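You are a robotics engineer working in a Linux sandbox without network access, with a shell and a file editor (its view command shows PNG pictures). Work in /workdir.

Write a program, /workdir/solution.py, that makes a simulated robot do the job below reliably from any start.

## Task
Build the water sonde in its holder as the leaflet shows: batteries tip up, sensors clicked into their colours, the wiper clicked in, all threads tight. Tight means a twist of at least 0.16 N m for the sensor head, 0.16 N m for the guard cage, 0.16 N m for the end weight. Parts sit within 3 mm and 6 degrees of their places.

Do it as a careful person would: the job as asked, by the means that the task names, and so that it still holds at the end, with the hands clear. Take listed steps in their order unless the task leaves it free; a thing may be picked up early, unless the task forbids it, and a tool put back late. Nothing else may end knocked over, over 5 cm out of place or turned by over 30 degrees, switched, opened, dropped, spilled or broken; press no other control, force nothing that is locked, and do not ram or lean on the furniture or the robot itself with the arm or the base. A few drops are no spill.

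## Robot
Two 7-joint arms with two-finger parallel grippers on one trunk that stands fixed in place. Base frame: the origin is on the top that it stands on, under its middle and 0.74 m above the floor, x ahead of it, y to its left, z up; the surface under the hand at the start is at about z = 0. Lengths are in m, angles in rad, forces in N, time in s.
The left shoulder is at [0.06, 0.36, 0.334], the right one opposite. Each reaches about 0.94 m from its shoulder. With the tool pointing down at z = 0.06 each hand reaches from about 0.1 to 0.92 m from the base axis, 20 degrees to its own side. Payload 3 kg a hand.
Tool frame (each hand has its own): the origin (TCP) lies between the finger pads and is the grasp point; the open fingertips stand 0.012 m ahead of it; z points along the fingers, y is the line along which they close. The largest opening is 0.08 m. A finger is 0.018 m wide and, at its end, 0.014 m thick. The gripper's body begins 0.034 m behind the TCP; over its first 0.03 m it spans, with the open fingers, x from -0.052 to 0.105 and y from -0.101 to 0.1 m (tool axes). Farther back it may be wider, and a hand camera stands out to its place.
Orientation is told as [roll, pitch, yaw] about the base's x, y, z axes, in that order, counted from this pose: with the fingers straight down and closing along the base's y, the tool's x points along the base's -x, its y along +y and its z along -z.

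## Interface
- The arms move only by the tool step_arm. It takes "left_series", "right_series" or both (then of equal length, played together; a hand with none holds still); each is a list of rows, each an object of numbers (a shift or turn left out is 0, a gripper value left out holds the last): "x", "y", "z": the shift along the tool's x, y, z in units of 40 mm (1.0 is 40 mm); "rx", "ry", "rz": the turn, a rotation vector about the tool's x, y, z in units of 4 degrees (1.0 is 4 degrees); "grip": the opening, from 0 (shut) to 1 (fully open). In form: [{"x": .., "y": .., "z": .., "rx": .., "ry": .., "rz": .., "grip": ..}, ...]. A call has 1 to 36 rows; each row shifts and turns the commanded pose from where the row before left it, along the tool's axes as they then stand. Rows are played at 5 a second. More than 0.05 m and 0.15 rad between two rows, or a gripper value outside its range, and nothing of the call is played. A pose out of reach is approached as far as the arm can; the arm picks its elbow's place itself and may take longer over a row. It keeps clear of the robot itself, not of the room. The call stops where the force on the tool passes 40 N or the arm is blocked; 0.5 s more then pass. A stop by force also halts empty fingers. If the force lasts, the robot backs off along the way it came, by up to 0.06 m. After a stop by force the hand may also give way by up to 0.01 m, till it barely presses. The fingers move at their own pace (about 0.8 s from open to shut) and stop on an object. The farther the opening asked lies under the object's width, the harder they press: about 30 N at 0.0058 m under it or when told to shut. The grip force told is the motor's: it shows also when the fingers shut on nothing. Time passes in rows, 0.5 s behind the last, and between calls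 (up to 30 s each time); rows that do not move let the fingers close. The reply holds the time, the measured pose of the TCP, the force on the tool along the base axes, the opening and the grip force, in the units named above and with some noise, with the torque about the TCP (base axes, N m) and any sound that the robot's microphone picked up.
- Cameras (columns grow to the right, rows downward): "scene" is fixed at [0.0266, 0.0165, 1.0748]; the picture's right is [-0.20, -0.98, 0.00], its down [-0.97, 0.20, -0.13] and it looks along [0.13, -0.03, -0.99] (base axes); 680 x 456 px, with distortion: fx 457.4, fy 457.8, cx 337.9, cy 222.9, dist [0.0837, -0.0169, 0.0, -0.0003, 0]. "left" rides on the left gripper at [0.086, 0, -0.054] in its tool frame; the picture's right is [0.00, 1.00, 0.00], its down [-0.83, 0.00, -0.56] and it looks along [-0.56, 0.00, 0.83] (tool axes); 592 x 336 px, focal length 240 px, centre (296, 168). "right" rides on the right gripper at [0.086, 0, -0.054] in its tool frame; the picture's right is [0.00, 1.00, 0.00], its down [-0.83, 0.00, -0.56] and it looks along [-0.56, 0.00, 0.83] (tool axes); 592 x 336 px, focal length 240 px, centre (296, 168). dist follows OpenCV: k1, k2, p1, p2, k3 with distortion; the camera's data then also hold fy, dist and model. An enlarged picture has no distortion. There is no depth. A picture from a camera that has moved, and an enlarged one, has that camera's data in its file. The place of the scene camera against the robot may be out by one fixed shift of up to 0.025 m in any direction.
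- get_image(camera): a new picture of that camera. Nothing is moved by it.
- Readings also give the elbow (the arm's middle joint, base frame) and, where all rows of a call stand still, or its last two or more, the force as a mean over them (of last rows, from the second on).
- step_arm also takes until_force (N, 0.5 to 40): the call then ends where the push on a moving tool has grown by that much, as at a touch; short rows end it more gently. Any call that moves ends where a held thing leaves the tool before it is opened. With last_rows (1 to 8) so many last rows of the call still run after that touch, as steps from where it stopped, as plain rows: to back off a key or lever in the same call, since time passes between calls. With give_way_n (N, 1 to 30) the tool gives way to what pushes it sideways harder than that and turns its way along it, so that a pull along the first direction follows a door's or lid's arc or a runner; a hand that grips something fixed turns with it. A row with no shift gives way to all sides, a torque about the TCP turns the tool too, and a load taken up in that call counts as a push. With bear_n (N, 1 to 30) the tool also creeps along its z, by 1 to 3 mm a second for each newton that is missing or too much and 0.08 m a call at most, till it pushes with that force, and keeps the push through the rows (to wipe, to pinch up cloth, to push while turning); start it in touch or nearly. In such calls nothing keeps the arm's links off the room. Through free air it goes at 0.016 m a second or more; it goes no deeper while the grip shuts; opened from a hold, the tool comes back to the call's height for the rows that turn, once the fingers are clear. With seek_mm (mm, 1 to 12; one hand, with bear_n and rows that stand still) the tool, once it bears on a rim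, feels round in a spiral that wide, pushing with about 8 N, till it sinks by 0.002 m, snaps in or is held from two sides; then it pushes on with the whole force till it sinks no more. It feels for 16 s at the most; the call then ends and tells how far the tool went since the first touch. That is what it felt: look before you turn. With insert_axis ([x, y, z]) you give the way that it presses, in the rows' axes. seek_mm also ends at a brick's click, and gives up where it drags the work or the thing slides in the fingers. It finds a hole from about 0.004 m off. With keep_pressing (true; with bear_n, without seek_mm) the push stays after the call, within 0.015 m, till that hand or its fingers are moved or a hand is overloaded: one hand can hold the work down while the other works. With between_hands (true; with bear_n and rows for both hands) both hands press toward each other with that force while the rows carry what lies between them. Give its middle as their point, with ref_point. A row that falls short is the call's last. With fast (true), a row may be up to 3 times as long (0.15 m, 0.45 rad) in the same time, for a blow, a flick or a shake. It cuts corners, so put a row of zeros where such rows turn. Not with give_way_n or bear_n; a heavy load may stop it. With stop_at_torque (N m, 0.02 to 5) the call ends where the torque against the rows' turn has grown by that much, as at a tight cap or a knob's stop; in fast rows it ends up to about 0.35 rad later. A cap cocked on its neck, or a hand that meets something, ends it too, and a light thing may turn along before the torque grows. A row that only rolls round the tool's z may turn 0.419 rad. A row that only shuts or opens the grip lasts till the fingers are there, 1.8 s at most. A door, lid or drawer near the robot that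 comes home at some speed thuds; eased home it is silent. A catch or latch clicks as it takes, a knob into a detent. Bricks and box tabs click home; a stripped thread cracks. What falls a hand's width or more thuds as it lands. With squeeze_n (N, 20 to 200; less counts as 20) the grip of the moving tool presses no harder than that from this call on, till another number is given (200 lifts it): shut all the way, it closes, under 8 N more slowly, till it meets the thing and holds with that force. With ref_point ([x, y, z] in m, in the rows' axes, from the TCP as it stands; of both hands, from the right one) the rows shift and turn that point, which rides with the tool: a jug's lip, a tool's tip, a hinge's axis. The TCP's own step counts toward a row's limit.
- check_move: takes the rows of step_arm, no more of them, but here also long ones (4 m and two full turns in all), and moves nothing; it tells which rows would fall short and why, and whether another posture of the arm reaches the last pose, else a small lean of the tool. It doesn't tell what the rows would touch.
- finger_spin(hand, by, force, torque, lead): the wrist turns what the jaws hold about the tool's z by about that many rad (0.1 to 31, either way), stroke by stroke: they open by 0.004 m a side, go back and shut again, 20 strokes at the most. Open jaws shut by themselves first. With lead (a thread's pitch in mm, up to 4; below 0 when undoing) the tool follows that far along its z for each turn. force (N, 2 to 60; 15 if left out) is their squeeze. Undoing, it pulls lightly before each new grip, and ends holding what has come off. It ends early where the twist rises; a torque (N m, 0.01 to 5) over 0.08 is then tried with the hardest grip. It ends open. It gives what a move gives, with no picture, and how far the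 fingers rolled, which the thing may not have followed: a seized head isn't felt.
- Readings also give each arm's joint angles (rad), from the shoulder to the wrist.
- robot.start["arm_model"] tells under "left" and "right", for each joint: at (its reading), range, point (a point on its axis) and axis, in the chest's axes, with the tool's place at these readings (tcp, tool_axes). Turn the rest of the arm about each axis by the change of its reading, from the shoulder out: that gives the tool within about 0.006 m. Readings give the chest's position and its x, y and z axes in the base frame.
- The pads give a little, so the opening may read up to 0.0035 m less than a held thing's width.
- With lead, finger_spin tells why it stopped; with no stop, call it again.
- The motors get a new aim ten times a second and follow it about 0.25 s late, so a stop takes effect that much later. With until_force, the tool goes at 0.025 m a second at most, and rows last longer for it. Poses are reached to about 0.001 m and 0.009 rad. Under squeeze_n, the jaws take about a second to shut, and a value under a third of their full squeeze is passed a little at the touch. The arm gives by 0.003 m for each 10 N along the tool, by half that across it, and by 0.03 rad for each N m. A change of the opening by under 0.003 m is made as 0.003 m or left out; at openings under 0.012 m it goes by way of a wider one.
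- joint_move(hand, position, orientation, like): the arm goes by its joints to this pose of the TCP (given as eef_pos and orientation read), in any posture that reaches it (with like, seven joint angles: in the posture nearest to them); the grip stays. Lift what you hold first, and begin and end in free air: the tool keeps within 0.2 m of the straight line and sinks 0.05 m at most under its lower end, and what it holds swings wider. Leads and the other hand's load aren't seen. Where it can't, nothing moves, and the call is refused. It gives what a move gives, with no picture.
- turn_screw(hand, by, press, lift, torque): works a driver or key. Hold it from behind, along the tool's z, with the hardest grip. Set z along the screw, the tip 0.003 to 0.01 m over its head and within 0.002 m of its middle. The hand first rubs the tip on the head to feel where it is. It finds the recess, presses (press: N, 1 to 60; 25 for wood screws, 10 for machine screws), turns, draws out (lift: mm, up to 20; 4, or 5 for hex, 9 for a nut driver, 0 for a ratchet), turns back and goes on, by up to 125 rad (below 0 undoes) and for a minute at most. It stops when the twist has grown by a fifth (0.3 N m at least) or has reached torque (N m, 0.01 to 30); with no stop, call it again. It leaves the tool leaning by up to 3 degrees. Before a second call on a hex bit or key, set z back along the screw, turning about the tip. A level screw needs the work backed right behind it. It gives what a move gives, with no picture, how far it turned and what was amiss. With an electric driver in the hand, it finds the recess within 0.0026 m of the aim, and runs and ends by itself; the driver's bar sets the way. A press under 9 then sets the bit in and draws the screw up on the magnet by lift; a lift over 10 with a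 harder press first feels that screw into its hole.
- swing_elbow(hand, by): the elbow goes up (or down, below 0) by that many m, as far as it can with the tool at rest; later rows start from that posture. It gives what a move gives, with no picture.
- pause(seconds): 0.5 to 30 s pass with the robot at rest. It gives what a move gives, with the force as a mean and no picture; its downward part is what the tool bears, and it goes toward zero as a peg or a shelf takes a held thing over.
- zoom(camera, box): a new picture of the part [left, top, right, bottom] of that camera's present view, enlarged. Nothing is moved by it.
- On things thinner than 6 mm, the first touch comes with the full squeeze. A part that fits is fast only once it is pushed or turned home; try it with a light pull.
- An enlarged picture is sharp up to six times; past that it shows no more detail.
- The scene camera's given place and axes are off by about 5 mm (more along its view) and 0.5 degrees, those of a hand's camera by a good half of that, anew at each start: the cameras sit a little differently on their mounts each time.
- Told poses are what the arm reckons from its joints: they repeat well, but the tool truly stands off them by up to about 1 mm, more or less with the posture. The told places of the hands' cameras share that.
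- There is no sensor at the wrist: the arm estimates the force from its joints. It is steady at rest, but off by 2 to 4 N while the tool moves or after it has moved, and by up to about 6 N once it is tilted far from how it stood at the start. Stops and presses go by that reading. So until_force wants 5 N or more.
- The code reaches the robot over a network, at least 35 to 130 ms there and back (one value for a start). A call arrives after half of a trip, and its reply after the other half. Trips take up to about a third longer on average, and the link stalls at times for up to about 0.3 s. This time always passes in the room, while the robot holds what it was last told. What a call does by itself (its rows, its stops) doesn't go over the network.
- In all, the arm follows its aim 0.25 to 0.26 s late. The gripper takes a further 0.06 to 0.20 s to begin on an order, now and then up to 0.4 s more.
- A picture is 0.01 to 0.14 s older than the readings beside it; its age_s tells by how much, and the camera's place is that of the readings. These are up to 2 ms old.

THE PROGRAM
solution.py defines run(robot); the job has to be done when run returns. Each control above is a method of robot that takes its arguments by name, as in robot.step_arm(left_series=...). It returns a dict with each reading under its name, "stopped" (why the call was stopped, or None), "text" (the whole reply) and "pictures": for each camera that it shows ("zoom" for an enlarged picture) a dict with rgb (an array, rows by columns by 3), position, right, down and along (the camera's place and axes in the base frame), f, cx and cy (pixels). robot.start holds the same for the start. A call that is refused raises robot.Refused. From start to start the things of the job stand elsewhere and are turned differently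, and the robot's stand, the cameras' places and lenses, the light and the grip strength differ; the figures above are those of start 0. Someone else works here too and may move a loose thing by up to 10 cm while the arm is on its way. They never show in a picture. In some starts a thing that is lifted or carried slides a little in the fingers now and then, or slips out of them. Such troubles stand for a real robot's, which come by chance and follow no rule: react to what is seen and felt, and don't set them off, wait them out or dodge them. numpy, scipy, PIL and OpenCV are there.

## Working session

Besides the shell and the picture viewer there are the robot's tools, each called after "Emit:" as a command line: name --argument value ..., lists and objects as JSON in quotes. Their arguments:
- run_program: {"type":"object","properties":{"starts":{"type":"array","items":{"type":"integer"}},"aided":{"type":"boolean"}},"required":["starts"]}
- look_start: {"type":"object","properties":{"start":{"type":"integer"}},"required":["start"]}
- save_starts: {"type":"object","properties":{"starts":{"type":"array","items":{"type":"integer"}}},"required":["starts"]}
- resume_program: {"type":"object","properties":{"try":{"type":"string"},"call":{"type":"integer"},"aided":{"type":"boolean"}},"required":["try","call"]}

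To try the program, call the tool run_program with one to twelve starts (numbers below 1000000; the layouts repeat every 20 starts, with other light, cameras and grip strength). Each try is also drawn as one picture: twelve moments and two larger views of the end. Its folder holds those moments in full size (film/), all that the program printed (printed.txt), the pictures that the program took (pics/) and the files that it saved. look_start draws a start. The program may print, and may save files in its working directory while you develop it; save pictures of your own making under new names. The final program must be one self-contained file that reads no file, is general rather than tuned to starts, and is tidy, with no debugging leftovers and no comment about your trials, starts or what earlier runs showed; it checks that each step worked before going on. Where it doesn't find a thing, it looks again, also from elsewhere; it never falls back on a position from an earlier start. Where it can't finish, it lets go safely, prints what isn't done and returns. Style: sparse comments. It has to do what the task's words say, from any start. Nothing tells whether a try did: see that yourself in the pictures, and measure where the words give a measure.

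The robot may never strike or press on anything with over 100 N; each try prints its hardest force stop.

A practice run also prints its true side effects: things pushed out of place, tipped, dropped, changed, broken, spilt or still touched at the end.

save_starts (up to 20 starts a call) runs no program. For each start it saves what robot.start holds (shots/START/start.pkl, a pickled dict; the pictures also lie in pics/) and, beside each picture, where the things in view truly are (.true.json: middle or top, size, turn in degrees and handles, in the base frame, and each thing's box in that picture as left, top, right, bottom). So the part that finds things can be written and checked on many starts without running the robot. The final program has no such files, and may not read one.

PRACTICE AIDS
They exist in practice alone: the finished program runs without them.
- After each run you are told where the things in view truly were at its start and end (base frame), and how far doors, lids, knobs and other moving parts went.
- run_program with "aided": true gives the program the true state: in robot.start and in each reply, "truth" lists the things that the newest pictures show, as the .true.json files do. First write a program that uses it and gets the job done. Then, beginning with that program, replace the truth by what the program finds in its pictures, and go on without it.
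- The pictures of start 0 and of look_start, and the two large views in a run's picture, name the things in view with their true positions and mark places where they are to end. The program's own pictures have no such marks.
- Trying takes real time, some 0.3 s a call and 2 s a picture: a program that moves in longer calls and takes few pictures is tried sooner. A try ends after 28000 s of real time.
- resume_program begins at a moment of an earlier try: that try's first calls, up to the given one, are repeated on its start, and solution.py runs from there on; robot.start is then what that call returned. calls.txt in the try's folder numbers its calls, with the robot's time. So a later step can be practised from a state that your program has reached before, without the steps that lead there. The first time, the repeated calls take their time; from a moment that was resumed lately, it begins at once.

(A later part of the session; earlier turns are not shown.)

```bash
cd /workdir && cat src/d_arm.py
```

```text
# ---------------------------------------------------------------- the arms' geometry

class Chain:
    """Kinematics of one arm, for many postures at once."""

    def __init__(self, model, chest):
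        self.at = np.array(model["at"])
        self.low, self.high = np.array(model["range"]).T
        self.points, self.axes = np.array(model["point"]) + chest, unit(np.array(model["axis"]))
        self.tcp = np.array(model["tcp"]) + chest
        self.tool = Rotation.from_matrix(np.array(model["tool_axes"]).T).as_matrix()
        self.crosses = np.array([np.cross(np.eye(3), axis) for axis in self.axes])
        self.shoulder = self.points[0]

    def forward(self, q):
        """The tool's place and axes, and each joint's point and axis."""
        change = np.atleast_2d(q) - self.at
        r, shift = np.eye(3)[None], np.zeros((len(change), 3))
        points, axes = np.empty((2, len(change), 7, 3))
        for j, cross in enumerate(self.crosses):
            points[:, j], axes[:, j] = r @ self.points[j] + shift, r @ self.axes[j]
            t = change[:, j, None, None]
            r = r @ (np.eye(3) + np.sin(t) * cross + (1 - np.cos(t)) * (cross @ cross))
            shift = points[:, j] - r @ self.points[j]
        return r @ self.tcp + shift, r @ self.tool, points, axes

    def pose(self, q):
        p, r, _, _ = self.forward(q)
        return Pose(p[0], r[0])

    def solve(self, poses, q, rounds=8, wrap=False):
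        """Postures near q for these poses, and which of them are sound."""
        goal_p, goal_r = np.array([pose.p for pose in poses]), np.array([pose.r for pose in poses])
        q = np.array(np.broadcast_to(q, (len(poses), 7)))
        low, high = self.low + 0.02, self.high - 0.02
        for _ in range(rounds):
            p, r, points, axes = self.forward(q)
            error = np.hstack([goal_p - p, 0.4 * rotvec(goal_r @ r.transpose(0, 2, 1))])
            rates = np.concatenate([np.cross(axes, p[:, None] - points), 0.4 * axes], 2)
            step = (rates @ np.linalg.solve(rates.transpose(0, 2, 1) @ rates + 1e-4 * np.eye(6), error[..., None]))[..., 0]
            q += step / np.maximum(abs(step).max(1, keepdims=True) / 0.5, 1)
            q[:, :6] = np.clip(q[:, :6], low[:6], high[:6])
        if wrap:
            middle = (low[6] + high[6]) / 2
            q[:, 6] = (q[:, 6] - middle + np.pi) % (2 * np.pi) - np.pi + middle
        return q, (np.linalg.norm(error, axis=1) < 1e-3) & (self.room(q) > 0.06)

    def room(self, q):
        return np.minimum(q - self.low, self.high - q).min(-1)

    def postures(self, poses, swivels=(0.0, 0.7, -0.7, 1.4, -1.4)):
        """Sound postures for the poses with the elbow in several places, and the index of each one's pose."""
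        index = np.repeat(np.arange(len(poses)), len(swivels))
        swivel = np.tile(swivels, len(poses))
        wrist = np.array([pose(-0.2 * Z) for pose in poses])[index] - self.shoulder
        q = np.tile([0.0, 0.3, 0.0, 2.2, 0.0, 0.7, 0.0], (len(index), 1))
        q[:, 0], q[:, 2] = np.arctan2(wrist[:, 1], wrist[:, 0]) * self.axes[0, 2] - 0.8 * swivel, swivel
        _, r, _, axes = self.forward(q)
        goal = np.array([pose.r[:, 1] for pose in poses])[index]
        q[:, 6] = np.arctan2((np.cross(r[:, :, 1], goal) * axes[:, 6]).sum(1), (r[:, :, 1] * goal).sum(1))
        q, sound = self.solve([poses[k] for k in index], q, 14, wrap=True)
        return q[sound], index[sound]

    def strain(self, q):
        """A cost for awkward postures."""
        return 0.25 * abs(q[..., 2]) + 0.15 * abs(q[..., 4]) + 4 * np.maximum(0.3 - self.room(q), 0)

    def balls(self, q):
        """The tool's place and axes, and the centres of the balls that enclose the links."""
        p, r, points, axes = self.forward(q)
        upper, elbow, wrist, last, along = points[:, 2], points[:, 3], points[:, 4], points[:, 6], r[:, :, 2]
        fore = axes[:, 4] * np.sign(((wrist - elbow) * axes[:, 4]).sum(1, keepdims=True))
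        centres = [points[:, 0] + (upper - points[:, 0]) * t for t in (0.4, 0.6, 0.8)]
        centres += [elbow + axes[:, 3] * t for t in (-0.06, 0, 0.06)]
        centres += [wrist - fore * t for t in (0.31, 0.25, 0.19)]
        centres += [wrist - fore * t + axes[:, 5] * s for t in (0.13, 0.07) for s in (-0.06, 0, 0.06)]
        centres += [wrist + axes[:, 5] * s for s in (-0.065, 0, 0.065)]
        centres += [last - along * t for t in (0.15, 0.11, 0.07, 0.035)]
        return p, r, np.stack(centres, 1)


BALL_RADII = np.array([72] * 3 + [68] * 3 + [66] * 3 + [48] * 6 + [58] * 3 + [52, 52, 50, 50]) * MM
FOREARM, OPEN = 9, 0.08
HAND_BODY = [Box((-32, -102, -150), (32, 102, -34), "any"), Box((-53, -22, -80), (0, 22, -34), "any"),
             Box((0, -25, -110), (106, 25, -34), "any")]
POST = [Drum(0, 45, 51, "any"), Drum(45, 90, 42, "any"), Box((-90, -29, 88), (77, 29, 110), "any"),
        Drum(110, 780, 15, "any"), Box((-20, -50, 690), (50, 50, 780), "any")]
ARM_BASE = [Drum(0, 150, 78, "any"), Box((-160, -100, 0), (0, 100, 140), "any"), Drum(150, 250, 70, "any")]


def hand_solids(opening):
    half = opening / 2 / MM
    fingers = [Box((-9, s * half, -8), (9, s * (half + 14), 12), "any") for s in (-1, 1)]
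    fingers += [Box((-10, s * (half + 3), -26), (10, s * (half + 25), -8), "any") for s in (-1, 1)]
    return fingers + [Box((-12, -half - 30, -34), (12, half + 30, -26), "any")] + HAND_BODY


def skin_of(solids, step):
    return np.vstack([solid.skin(step) for solid in solids])


def ball_skins(centres, radii):
    k = np.arange(60) + 0.5
    z = 1 - k / 30
    sphere = np.stack([np.sqrt(1 - z * z) * np.cos(2.4 * k), np.sqrt(1 - z * z) * np.sin(2.4 * k), z], 1)
    return centres[:, None] + np.reshape(radii, (-1, 1, 1)) * sphere


def hand_slack(p, r, opening, points):
    """For each tool pose, the least room between the hand and the points, beyond what each piece must keep."""
    solids = hand_solids(opening)
    centres, halves = (np.float32([getattr(s, name) for s in solids]) for name in ("centre", "half"))
    keep = np.array([0.001] * 4 + [0.003] + [0.006] * len(HAND_BODY))
    slack = np.full(len(p), 0.06)
    for at in range(0, len(p), 12):
        here = slice(at, at + 12)
        near = points[((points > p[here].min(0) - 0.19) & (points < p[here].max(0) + 0.19)).all(1)]
        if len(near):
            local = np.float32(r[here].transpose(0, 2, 1) @ (near[None] - p[here, None]).transpose(0, 2, 1))
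            for centre, half, margin in zip(centres, halves, keep):
                out = np.maximum(abs(local - centre[:, None]) - half[:, None], 0)
                slack[here] = np.minimum(slack[here], np.sqrt((out * out).sum(1).min(1)) - margin)
    return slack


def foot_slack(p, r, opening, shoulder):
    """For each tool pose, the room beyond what the robot itself keeps between a hand and the foot of either arm."""
    finger = opening / 2 / MM + 8
    spots = np.array([(0, finger, 0), (0, -finger, 0), (0, 80, -53), (0, -80, -53), (0, 0, -68), (91, 0, -63)]) * MM
    x, y, z = np.moveaxis(p[:, None] + spots @ r.transpose(0, 2, 1), 2, 0)
    apart = np.linalg.norm([x - shoulder[0], abs(y) - abs(shoulder[1]), z - np.clip(z, 0.061, 0.118)], axis=0)
    return (apart - np.array([121.5, 121.5, 131, 131, 163, 124.5]) * MM).min(1)


class Obstacles:
    """What one arm has to keep clear of, as points."""

    def __init__(self, chain, points):
        base = np.vstack([skin_of(ARM_BASE, 0.02), Drum(260, 400, 100, "any").skin(0.02)]) + chain.shoulder * [1, 1, 0]
        self.chain, self.points = chain, np.vstack([points, base])
        self.others, self.all = cKDTree(points), cKDTree(self.points)

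    def slack(self, q, opening, load=None, floor=0.0):
        """For each posture, the room to spare; below 0 it is too close. The load is in the tool's frame."""
        p, r, balls = self.chain.balls(q)
        gaps = np.hstack([self.others.query(balls[:, :FOREARM], distance_upper_bound=0.15)[0],
                          self.all.query(balls[:, FOREARM:], distance_upper_bound=0.15)[0]])
        slack = (np.minimum(gaps, balls[:, :, 2]) - BALL_RADII).min(1) - 0.008
        slack = np.minimum(slack, foot_slack(p, r, opening, self.chain.shoulder))
        low = skin_of(hand_solids(opening), 1.0)
        if load is not None:
            carried = p[:, None] + load @ r.transpose(0, 2, 1)
            slack = np.minimum(slack, self.all.query(carried, distance_upper_bound=0.07)[0].min(1) - 0.005)
            low = np.vstack([low, load])
        heights = (p[:, 2, None] + r[:, 2] @ low.T).min(1) - floor
        slack = np.minimum(slack, np.where(heights < 0, heights, np.inf))
        live = slack > -0.005
        slack[live] = np.minimum(slack[live], hand_slack(p[live], r[live], opening, self.points))
        return slack

    def follow(self, q, ways, opening, load=None):
        """Takes each posture through its way, a list of poses. Returns the last postures and the least slacks."""
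        slack, q = np.full(len(q), np.inf), np.array(q)
        for poses in zip(*ways):
            live = np.flatnonzero(slack > 0)
            if len(live):
                q[live], sound = self.chain.solve([poses[k] for k in live], q[live], 5)
                slack[live] = np.minimum(slack[live], np.where(sound, self.slack(q[live], opening, load), -1))
        return q, slack

    def stops(self, start, goal, tight):
        """Postures worth passing through between these two."""
        nodes, shifts = [], [Z * rise for rise in (0.05, 0.12, 0.22)]
        shifts += [0.07 * side + Z * rise for side in circle(6) for rise in (0.03, 0.16)] * tight
        for q in (start, goal, (start + goal) / 2):
            shifted, sound = self.chain.solve([self.chain.pose(q).moved(shift) for shift in shifts], q, 10)
            nodes += list(shifted[sound])
        for first, roll in itertools.product(np.linspace(start[0], goal[0], 4), (start[6], goal[6])):
            nodes += [np.array([first, lean, 0, bend, 0, np.pi - lean - bend, roll]) for lean, bend in ((-0.55, 2.45), (-0.1, 2.0))]
        return np.array(nodes)

    def route(self, start, goal, opening, load, blocked=()):
        """Postures from start to goal between which the joints can move evenly, or None. Wide berths come first."""
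        chain, both = self.chain, np.array([start, goal])
        ends, end_slacks = chain.forward(both)[0], self.slack(both, opening, load)
        solid = np.vstack([skin_of(hand_solids(opening), 1.0)] + ([] if load is None else [load]))
        floor = min([0.09] + [chain.pose(q)(solid)[:, 2].min() - 0.012 for q in both])

        def free(q, growth, berth):
            apart = np.linalg.norm(chain.forward(q)[0][:, None] - ends, axis=2)
            roomy = self.slack(q, opening, load, floor) >= np.minimum((end_slacks + growth * apart).min(1), berth) - 0.003
            return roomy & np.all([abs(q - posture)[:, :4].max(1) > 0.06 for posture in blocked], 0)

        def passable(a, b, *rule):
            t = np.linspace(0, 1, 3 + int((abs(b - a) * [14, 14, 10, 12, 6, 6, 4]).max() * 1.6))[:, None]
            q = a + (b - a) * t
            p = chain.forward(q)[0]
            if np.linalg.norm(p - p[0] - (p[-1] - p[0]) * t, axis=1).max() > 0.17 or p[:, 2].min() < p[[0, -1], 2].min() - 0.04:
                return False
            return all(free(q[k::3], *rule).all() for k in (1, 2, 0))

        for tight, rule in ((False, (0.15, 0.025)), (True, (0.08, 0.015)), (True, (0.0, 0.004))):
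            nodes = self.stops(start, goal, tight)
            nodes = np.vstack([both, nodes[free(nodes, *rule)]])
            costs = abs(nodes[:, None] - nodes).max(2) + 0.7
            checked = set()
            for _ in range(200):
                total, before = dijkstra(costs, indices=0, return_predecessors=True)
                if not np.isfinite(total[1]):
                    break
                way = [1]
                while way[0] != 0:
                    way.insert(0, before[way[0]])
                for leg in zip(way, way[1:]):
                    if leg not in checked and not passable(nodes[leg[0]], nodes[leg[1]], *rule):
                        costs[leg] = np.inf
                        break
                    checked.add(leg)
                else:
                    return list(nodes[way[1:]])
        return None


# ---------------------------------------------------------------- driving an arm

class Slipped(Trouble):
    """The held part is gone."""


class Refused(Trouble):
    """The robot would not make a move."""


class Blocked(Trouble):
    """An arm cannot get to a posture on its route."""

    def __init__(self, posture):
        super().__init__("the way is blocked")
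        self.posture = posture


class Arm:
    def __init__(self, link, name):
        self.link, self.name = link, name
        self.chain = Chain(link.model[name], np.array(link.readings["chest position"]))
        self.aim = self.pose
        self.mount = Pose(np.zeros(3))
        self.part = self.way = None
        self.dead_ends = []      # postures that led nowhere, and how far round them each joint is to stay

    def reading(self, what):
        return np.array(self.link.readings[f"{self.name}_{what}"], float)

    @property
    def pose(self):
        return Pose(self.reading("eef_pos"), Rotation.from_euler("xyz", self.reading("orientation")).as_matrix() @ DOWN)

    @property
    def q(self):
        return self.reading("joint angles")

    @property
    def width(self):
        return float(self.reading("width"))

    @property
    def load(self):
        return None if self.part is None else self.part.hold(self.part.kind.skin[::3])

    def skin(self, q=None, opening=None):
        """Points on the arm, the hand and what it holds."""
        p, r, balls = self.chain.balls(self.q if q is None else q)
        axis = self.chain.forward(self.q if q is None else q)[3][0, 1]
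        centres = np.vstack([balls[0], self.chain.shoulder + np.outer([-0.06, 0, 0.06], axis)])
        solids = hand_solids(self.width if opening is None else opening)
        hand = [skin_of(solids[:5], 0.005), skin_of(solids[5:], 0.012)] + ([] if self.part is None else [self.load])
        return np.vstack([ball_skins(centres, np.append(BALL_RADII, [0.075] * 3)).reshape(-1, 3),
                          skin_of(ARM_BASE, 0.02) + self.chain.shoulder * [1, 1, 0], Pose(p[0], r[0])(np.vstack(hand))])

    def command(self, control, aim, **arguments):
        """Runs a control that moves this arm and keeps track of the commanded pose."""
        reply = self.link.call(control, **arguments)
        pose = self.pose
        free = norm(self.reading("force")) < 7
        astray = free and (norm(pose.p - aim.p) > 0.003 or norm(rotvec(pose.r.T @ aim.r)) > 0.03)
        self.aim = pose if reply["stopped"] or astray else aim
        for arm in self.link.arms:
            if arm.part is not None and ("left the tool" in (reply["stopped"] or "") or arm.width < 0.004):
                part = arm.disown()
                part.lose(upset=True)
                raise Slipped(f"the {part.name} left the {arm.name} hand")
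        return reply

    def disown(self):
        part, self.part = self.part, None
        part.pose, part.hold = self.pose @ part.hold, None
        return part

    def rows(self, rows, aim=None, **options):
        return self.command("step_arm", aim or self.aim, **{self.name + "_series": rows}, **options)

    def move(self, goal, step=0.02, rest=0, **options):
        """Goes straight to a pose. Returns the last reply."""
        whole = rotvec(self.aim.r.T @ goal.r)
        count = max(1, int(np.ceil(max(norm(goal.p - self.aim.p) / step, norm(whole) / 0.12))))
        shift, spin = (goal.p - self.aim.p) / count, turn(whole / count)
        for done in range(0, count, 33):
            aim, rows = self.aim, []
            for _ in range(min(33, count - done)):
                row = np.append(shift @ aim.r / 0.04, np.degrees(whole / count) / 4)
                rows.append(dict(zip(("x", "y", "z", "rx", "ry", "rz"), row.tolist())))
                aim = Pose(aim.p + shift, aim.r @ spin)
            reply = self.rows(rows + [{"x": 0.0}] * rest, aim, **options)
            if reply["stopped"]:
                break
        return reply

    def go(self, goal, step=0.02, **options):
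        """Goes straight to a pose through free air."""
        for _ in range(2):
            reply = self.move(goal, step, **options)
            if norm(self.pose.p - goal.p) < 0.004:
                return
            if norm(self.reading("force")) > 8:
                break
        raise Trouble(f"the {self.name} hand did not get there: {reply['stopped'] or 'out of reach'}")

    def settle(self, goal):
        """Trims the place to a fraction of a millimetre."""
        for _ in range(3):
            error = goal.p - self.pose.p
            if norm(error - goal.axis * (error @ goal.axis)) < 0.0004 and norm(error) < 0.001:
                break
            self.move(self.aim.moved(0.8 * error))

    def roll(self, by, **options):
        count = max(1, int(np.ceil(abs(by) / 0.3)))
        return self.rows([{"rz": float(np.degrees(by / count) / 4)}] * count, self.aim @ upright(0 * Z, by), **options)

    def spin(self, by, **options):
        reply = self.command("finger_spin", self.aim, hand=self.name, by=by, **options)
        self.aim = self.pose
        return reply

    def close(self, squeeze=200):
        self.rows([{"grip": 0.0}] + [{"x": 0.0}] * 2, squeeze_n=squeeze)

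    def open(self, opening):
        for _ in range(3):
            if abs(self.width - opening) < 0.0025:
                return
            self.rows([{"grip": float(np.clip(opening / OPEN, 0, 1))}, {"x": 0.0}], squeeze_n=200)
        raise Trouble(f"the {self.name} fingers are stuck")

    def swing_to(self, q, halvings=4):
        """Moves the joints evenly to a posture. Close to the other arm, where that is refused, it goes in short straight pieces."""
        goal = self.chain.pose(q)
        try:
            self.command("joint_move", goal, hand=self.name, position=goal.p.tolist(), like=q.tolist(),
                         orientation=Rotation.from_matrix(goal.r @ DOWN).as_euler("xyz").tolist())
        except Refused:
            if halvings and (norm(goal.p - self.pose.p) > 0.07 or norm(rotvec(goal.r.T @ self.pose.r)) > 0.4):
                self.swing_to((self.q + q) / 2, halvings - 1)
                self.swing_to(q, halvings - 1)
            else:
                self.move(goal)
        if norm(self.pose.p - goal.p) > 0.01:
            raise Blocked(q)

    def look(self, points):
        """A picture from the hand's camera, enlarged round these points."""
        whole = self.link.hand_view(self.name, self.pose)
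        pixels = np.clip(whole.project(points), 0, whole.size)
        low, high = pixels.min(0) - 8, pixels.max(0) + 8
        half = whole.size / 2 * np.clip(((high - low) / whole.size).max(), 0.2, 1)
        middle = np.clip((low + high) / 2, half, whole.size - half)
        return self.zoom(np.append(middle - half, middle + half))

    def zoom(self, box):
        reply = self.link.call("zoom", camera=self.name, box=np.round(box).astype(int).tolist())
        return self.view_of(reply["pictures"]["zoom"])

    def view_of(self, picture):
        view = View.of(picture)
        view.eye = view.eye @ self.mount
        fingers = hand_solids(self.width)[:5]
        view.screens.append((fingers, self.pose))
        for solid in fingers[:4]:
            view.hide(self.pose(solid.skin(1.0)), 0.002)
        return view


class Link:
    """The robot's controls and its latest readings."""

    def __init__(self, robot):
        self.robot, self.readings, self.sounds = robot, robot.start, ""
        self.model = robot.start["arm_model"]
        self.cameras = {name: View.of(robot.start["pictures"][name]) for name in HANDS}
        self.arms = [Arm(self, name) for name in HANDS]
        self.mounts = {arm.name: arm.pose.inverse() @ self.cameras[arm.name].eye for arm in self.arms}

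    def call(self, control, **arguments):
        try:
            reply = getattr(self.robot, control)(**arguments)
        except self.robot.Refused as refusal:
            raise Refused(str(refusal)) from None
        if "left_eef_pos" in reply:
            self.readings = reply
            self.sounds += str(reply.get("heard") or "")
        return reply

    def hand_view(self, name, pose):
        """The geometry of a hand camera's view with the tool at that pose."""
        first = self.cameras[name]
        return View(first.rgb, pose @ self.mounts[name], first.f, first.centre)
```

```bash
cd /workdir && cat src/e_world.py src/f_bench.py
```

```text
# ---------------------------------------------------------------- the things on the table

TABLE_MIDDLE, TABLE_HALF = np.array([0.42, 0.0]), np.array([0.41, 0.68])
FOUND, SURE = 0.5, 0.62


@dataclass(eq=False)
class Thing:
    name: str
    kind: Kind
    carrier: "Thing" = None  # what it is built onto
    seats: tuple = ()        # its possible places in the carrier's frame, in mm
    joint: str = "push"      # or "click" or "thread"
    pose: Pose = None        # None while it is not found
    hold: Pose = None        # its pose in the tool's frame while a hand has it
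    seat: Pose = None        # the seat that it was put in
    lost_at: np.ndarray = None
    upset: bool = False      # it may have fallen over
    misfit: bool = False     # it is in its seat, but has to come out again
    turned: bool = False     # its thread has been worked on since it was put in
    built: bool = False

    def lose(self, upset=False):
        self.lost_at, self.upset = self.middle, self.upset or upset
        self.pose, self.seat, self.misfit = None, None, False

    @property
    def offsets(self):
        """How far from its axis the TCP may hold it, so that the fingers miss its neighbours in the sonde."""
        return (0.003, -0.003) if norm(self.seats[0][:2]) > 0 else (0.0,)

    @property
    def middle(self):
        return self.pose(self.kind.middle)

    @property
    def skin(self):
        return self.pose(self.kind.skin)


def spins(kind, period):
    count = max(1, int(np.ceil(period * kind.size / (2 * kind.step))))
    return [turn(Z * period * k / count) for k in range(count)]


def standing(kind, floor=0.0, end=1):
    r = np.eye(3) if end > 0 else turn(X * np.pi)
    return [Pose(Z * (floor + (end < 0) * kind.length), spin @ r) for spin in spins(kind, kind.period)]


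def lying(kind, floor=0.0):
    if not kind.lying:
        return []
    low, high = np.array(kind.lying) * MM
    r = turn(X * np.arccos((high - low) / kind.length))
    return [Pose(Z * (floor + low), spin @ r) for spin in spins(kind, 2 * np.pi)]


def cued(view, kind, places, height):
    """The places round which the kind's cue colour shows."""
    cue = np.uint8(view.odds[LOOKS[kind.cue]].reshape(view.hidden.shape) > 128) & (1 - view.hidden)
    apart = cv2.distanceTransform(1 - cv2.morphologyEx(cue, cv2.MORPH_OPEN, np.ones((3, 3), np.uint8)), cv2.DIST_L2, 3)
    spots = places * [1, 1, 0] + Z * height
    depth = view.eye.local(spots)[:, 2]
    return places[(apart.ravel()[view.cells(spots)[:, 0]] * depth / view.f < 0.7 * kind.size) & (depth > 0.03)
                  & (abs(view.project(spots) - view.size / 2) < view.size / 2).all(1)]


def find_leaflet(views):
    """The leaflet's face, by the line that it draws on the mat with its foot and its flanks."""
    front = np.outer(np.linspace(-0.2, 0.2, 20), Y)
    flanks = np.array([[0, y, z] for y in (-0.21, 0.21) for z in np.linspace(0.01, 0.1, 8)]) @ LEAFLET_LEAN.T
    rim, outward = np.vstack([front, flanks]), np.vstack([np.tile(-X, (20, 1)), np.sign(flanks) * Y * 2])
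    mats = [np.where(view.hidden.ravel(), np.nan, view.odds[LOOKS["mat"]] / np.float32(255)) for view in views]
    pose, score = upright(np.append(TABLE_MIDDLE, 0)), 0.0
    for reach, step, yaws in ((0.55, 0.014, np.arange(-0.36, 0.37, 0.06)), (0.024, 0.004, np.arange(-0.06, 0.061, 0.015))):
        places, fits = grid_round(pose.p, reach, step), []
        for r in (turn(Z * yaw) @ pose.r for yaw in yaws):
            steps = [mat[view.cells(places, (rim + step * outward) @ r.T)] - mat[view.cells(places, (rim - step * outward) @ r.T)]
                     for view, mat in zip(views, mats)]
            scores = np.nan_to_num(np.fmax.reduce(steps)).mean(1)
            fits.append((scores.max(), Pose(places[scores.argmax()], r)))
        score, pose = max(fits, key=lambda fit: fit[0])
    return score, Pose(pose.p, pose.r @ LEAFLET_LEAN)


class World:
    """What is known of the table."""

    def __init__(self):
        self.leaflet, self.holder = Thing("leaflet", LEAFLET), Thing("holder", HOLDER)
        self.blocks = [Thing("block", BLOCKS[1]) for _ in range(2)]
        self.housing = Thing("battery housing", HOUSING, self.holder, [8 * Z])
        self.capsule = Thing("drying capsule", CAPSULE, self.housing, [40 * Z])
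        self.batteries = [Thing("battery", BATTERY, self.housing, CELL_HOLES + 40 * Z) for _ in CELL_HOLES]
        self.head = Thing("sensor head", HEAD, self.housing, [62.4 * Z], "thread")
        self.sensors = [Thing(colour + " sensor", kind, self.head, [hole + 46.9 * Z], "click")
                        for colour, kind, hole in zip(SENSOR_COLOURS, SENSORS, SENSOR_HOLES)]
        self.wiper = Thing("wiper", WIPER, self.head, [46.9 * Z], "click")
        self.cage = Thing("guard cage", CAGE, self.head, [46.6 * Z], "thread")
        self.weight = Thing("end weight", WEIGHT, self.cage, [90.8 * Z], "thread")
        self.steps = [[self.housing], [self.capsule], self.batteries, [self.head], self.sensors, [self.wiper], [self.cage], [self.weight]]
        self.parts = sum(self.steps, [])
        self.things = [self.leaflet, self.holder, *self.blocks, self.head, self.housing, self.cage, self.weight,
                       self.capsule, *self.sensors, *self.batteries, self.wiper]

    def placed(self, but=()):
        return [t for t in self.things if t.pose is not None and t.hold is None and t not in but]

    def sonde(self):
        return [self.holder] + [part for part in self.parts if part.seat is not None]

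    def loose(self):
        """The parts that rest on the bare table."""
        return [part for part in self.placed(self.sonde()) if part in self.parts and not self.block_under(part.middle)]

    def free_seats(self, part):
        taken = [other.seat.p for other in self.sonde() if other.kind is part.kind and other is not part]
        return [seat * MM for seat in part.seats if all(norm(seat * MM - p) > MM for p in taken)]

    def expect_in_seat(self, part):
        """A part that was lost right over a seat is taken to be in it, which is felt for next."""
        for point in self.free_seats(part):
            if part.pose is None and norm((part.carrier.pose(point) - part.lost_at)[:2]) < 0.008:
                part.seat, part.turned = Pose(point), False
                part.pose = part.carrier.pose @ Pose([*point[:2], part.carrier.kind.length])

    def shift(self, thing, pose):
        """Corrects a thing's pose, and those of all that is built onto it."""
        change, thing.pose = pose @ thing.pose.inverse(), pose
        for part in self.sonde():
            if part.carrier is thing:
                self.shift(part, change @ part.pose)

    @contextmanager
    def at_turn_of(self, part):
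        """Within this, things stand as they will when it is the part's turn."""
        earlier = [(other, other.pose) for other in self.parts[:self.parts.index(part)] if other.seat is None]
        for other, _ in earlier:
            other.seat = Pose(self.free_seats(other)[0])
            other.pose = other.carrier.pose @ other.seat
        try:
            yield
        finally:
            for other, pose in earlier:
                other.seat, other.pose = None, pose

    def block_under(self, point):
        return next((b for b in self.blocks if b.pose is not None and self.covers(b, point[None])[0]), None)

    @staticmethod
    def covers(support, places):
        return (abs(support.pose.local(places))[:, :2] < support.kind.bodies[0].half[:2]).all(1)

    def hide(self, view, things):
        for thing in things:
            if thing not in self.blocks:
                view.hide(thing.skin[::2], 0.002)

    def find(self, view, thing, middle, reach, anyhow=True):
        """The best fit (score, pose) of a thing within reach of a point: resting as it usually does, or anyhow."""
        kind = thing.kind
        places = grid_round(middle * [1, 1, 0], reach, kind.step)
        places = places[(abs(places[:, :2] - TABLE_MIDDLE) < TABLE_HALF).all(1)]
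        rests = []
        for block in (b for b in self.blocks if b.pose is not None and b is not thing):
            over, top = self.covers(block, places), block.kind.length
            if kind is CAPSULE or kind in SENSORS:
                rests.append((standing(kind, HOLE_FLOOR), places[over], top))
            if kind.lying and kind.size < 0.06:
                rests.append((lying(kind, top), places[over], top))
            places = places[~over]
        rests += [(standing(kind, 0.0, end), places, -1) for end in kind.stands] + [(lying(kind), places, -1)]
        alike = reach > 0.05 and kind in (WIPER, CAGE, WEIGHT)
        bare = view.without([b.skin for b in self.blocks if b.pose is not None]) if alike else view
        fits = [(0.0, None)]
        for poses, places, cut in rests:
            if poses and len(places) and (anyhow or self.usual(kind, poses[0], cut)):
                seen = bare if cut < 0 else view
                places = cued(seen, kind, places, poses[0](kind.middle)[2])
                fits += search(seen, kind, poses, places, kind.step, cut) if len(places) else []
        return max(fits, key=lambda fit: fit[0])

    @staticmethod
    def usual(kind, pose, cut):
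        return abs(pose.axis[2]) < 0.5 and cut < 0 if kind in (WIPER, CAGE) else pose.axis[2] > 0.5

    def best(self, views, thing, middle=None, reach=0.7, anyhow=True):
        """The best fit (score, pose) in any of the views. The usual rests come first unless the thing was upset."""
        if thing is self.leaflet:
            return find_leaflet(views)
        for every in [True] if thing.upset else [False, True][:1 + anyhow]:
            score, pose = max((self.find(view, thing, view.eye.p if middle is None else middle, reach, every) for view in views),
                              key=lambda fit: fit[0])
            if score > SURE:
                break
        return score, pose

    def spot(self, views, things):
        """Looks over whole views for these things. Returns those that are missing or in doubt."""
        for thing in things:
            thing.pose = None
        views, doubtful = [view.without([]) for view in views], []
        for view in views:
            self.hide(view, self.placed())
        for anyhow, least in ((False, SURE), (True, FOUND)):
            for thing in (t for t in self.things if t in things and t.pose is None):
                score, pose = self.best(views, thing, anyhow=anyhow)
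                if anyhow and (score < SURE or not thing.upset):
                    doubtful.append(thing)
                if score > least:
                    thing.pose = pose
                    for view in views:
                        self.hide(view, [thing])
                    if thing is self.capsule and (block := self.block_under(thing.middle)):
                        block.kind = BLOCKS[0]
        return doubtful

    def points(self, but=()):
        """Points on all that stands on the table, on the shelf room behind the leaflet and on the wall."""
        if self.leaflet.pose is None:
            return Box((400, -600, 0), (900, 600, 280), "any").skin(0.03)
        foot = upright(self.leaflet.pose.p, self.leaflet.pose.yaw)
        back = foot(Pose([0.193, 0, 0], LEAFLET_LEAN.T)(LEAFLET.skin[::4]))
        behind = skin_of([Box((130, -700, 0), (240, 700, 140), "any"), Box((240, -900, 0), (240, 900, 900), "any")], 0.03)
        return np.vstack([back, behind + X * foot.p[0]] + [thing.skin for thing in self.placed(but)])


# ---------------------------------------------------------------- moving about and looking

PARK = np.array([-2.1, -0.35, 0.0, 2.05, 0.0, 1.44, -0.8])
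POST_SKIN = skin_of(POST, 0.01)
# Places of a hand's camera for a view of the table: x, y toward the hand's own side, z, and the hand's yaw.
LOOKOUTS = [(0.3, 0.27, 0.65, 0.0), (0.45, 0.05, 0.55, np.pi), (0.35, 0.52, 0.55, 0.0), (0.45, 0.35, 0.55, np.pi / 2)]
TILES = [(left, top, left + 240, top + 136) for left in (58, 294) for top in (0, 132)]


def viewpoint(point, yaw, height):
    """A pose with the fingers down at that height, from which the hand's camera has the point well in view."""
    pose = from_above([point[0], point[1], height], yaw)
    return pose.moved(pose.r[:, 0] * (0.53 * (height + 0.054 - point[2]) - 0.086))


def fit_mount(world, views):
    """The holder's pose, and the error that these views of it share."""
    fits = [(view, *world.find(view, world.holder, world.holder.middle, 0.03)) for view in views]
    fits = [(view, pose) for view, score, pose in fits if score > FOUND]
    if len(fits) < 3:
        raise Trouble("the holder was not seen from enough sides")
    rates = np.vstack([np.hstack([np.eye(2), -view.eye.r[:2]]) for view, _ in fits])
    solution = np.linalg.lstsq(rates, np.hstack([pose.p[:2] for _, pose in fits]), rcond=0.05)[0]
    shift = Pose(solution[2:])
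    for view in views:
        view.eye = view.eye @ shift
    pose = Pose(np.append(solution[:2], 0), fits[0][1].r)
    pose, share, mount = fit_edges(views, HOLDER, pose, [3, 3, 0, 0, 0, 3], reach=4, mount_slack=[4] * 3 + [0.6] * 3)
    if share < 0.45:
        raise Trouble("the views of the holder disagree")
    return pose, shift @ mount


class Bench:
    """The two arms at the table."""

    def __init__(self, robot):
        self.link, self.world = Link(robot), World()
        self.arms = self.link.arms

    def other(self, arm):
        return self.arms[1 - self.arms.index(arm)]

    def obstacles(self, arm, other_q=None, but=()):
        return Obstacles(arm.chain, np.vstack([POST_SKIN, self.other(arm).skin(other_q), self.world.points(but)]))

    def travel(self, arm, q):
        """Takes the arm to a posture, round whatever is in the way."""
        blocked = []
        while len(blocked) < 3 and (way := self.obstacles(arm).route(arm.q, q, arm.width, arm.load, blocked)):
            try:
                for step in way:
                    arm.swing_to(step)
                self.link.call("pause", seconds=0.5)
                return
            except Blocked as block:
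                blocked.append(block.posture)
        arm.dead_ends.append((q, [0.3] * 4 + [np.inf] * 3))
        raise Trouble(f"the {arm.name} arm finds no way")

    @staticmethod
    def parked(arm):
        return norm(arm.pose.p - arm.chain.pose(PARK).p) < 0.03

    def park(self, arm):
        if not self.parked(arm):
            self.travel(arm, PARK)

    def visit(self, arm, poses):
        """Goes to the handiest of these poses in free air. Returns whether one could be reached."""
        q, _ = arm.chain.postures(poses)
        if len(q):
            q = q[self.obstacles(arm).slack(q, arm.width, arm.load) > 0.015]
        if len(q):
            self.travel(arm, q[(arm.chain.strain(q) + 0.2 * abs(q - arm.q).max(1)).argmin()])
        return len(q) > 0

    def overview(self, arm, lookout):
        """A view of the table from a lookout, or None."""
        x, y, z, yaw = lookout
        eye = np.array([x, y * np.sign(arm.chain.shoulder[1]), z])
        axes = [from_above(eye, yaw + aside).r @ turn(Y * np.radians(20)) for aside in (0.0, 0.15, -0.15)]
        if not self.visit(arm, [Pose(eye - r @ self.link.mounts[arm.name].p, r) for r in axes]):
            return None
        view = table_view([arm.zoom(box) for box in TILES])
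        for solid in POST[:3]:
            view.hide(solid.skin(1.0))
        for each in self.arms:
            view.hide(ARM_BASE[0].skin(1.0) + each.chain.shoulder * [1, 1, 0])
        return view

    def calibrate(self, arm):
        """Finds how the hand's camera sits on its mount, from views of the holder on all sides."""
        holder, views = self.world.holder, []
        for yaw, height in ((-np.pi, 0.24), (-np.pi, 0.14), (-np.pi / 2, 0.14), (0, 0.14), (0, 0.24), (np.pi / 2, 0.24)):
            if self.visit(arm, [viewpoint(holder.middle, yaw + aside, height) for aside in (0, 0.3, -0.3)]):
                views.append(arm.look(holder.skin))
                views[-1].screens += [(t.kind.bodies, t.pose) for t in self.world.placed([holder])]
        holder.pose, mount = fit_mount(self.world, views)
        arm.mount = arm.mount @ mount

    def survey(self, things, rounds=1):
        """Looks over the table for these things, from at least so many lookouts and from more while one is in doubt."""
        views = []
        for number, lookout in enumerate(LOOKOUTS, 1):
            for arm in self.arms:
                with suppress(Trouble):
                    if self.world.leaflet.pose is not None:
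                        self.park(self.other(arm))
                    views += filter(None, [self.overview(arm, lookout)])
            if views and number >= min(rounds, len(LOOKOUTS)):
                things = self.world.spot(views, things)
                if not things or number > 1 and all(thing.pose is not None for thing in things):
                    return

    def search(self, part, rounds):
        """Finds a part that is not where it was: first near that place, then anywhere."""
        world = self.world
        for yaw in (0, np.pi / 2, -np.pi / 2)[:2 * (part.lost_at is not None)]:
            arm = self.arms[int(part.lost_at[1] < 0)]
            self.park(self.other(arm))
            middle = part.lost_at * [1, 1, 0]
            if self.visit(arm, [viewpoint(middle, yaw + aside, 0.33) for aside in (0, 0.5, -0.5, np.pi)]):
                view = arm.look(middle + circle(8) * 0.15)
                view.hide(POST[0].skin(1.0))
                world.hide(view, world.placed())
                score, pose = world.best([view], part, middle, 0.14)
                if score > SURE:
                    part.pose = pose
                    return
        self.survey(world.blocks + [other for other in world.parts if other.seat is None], rounds)
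        if part.pose is None:
            raise Trouble(f"the {part.name} is nowhere to be seen")
```

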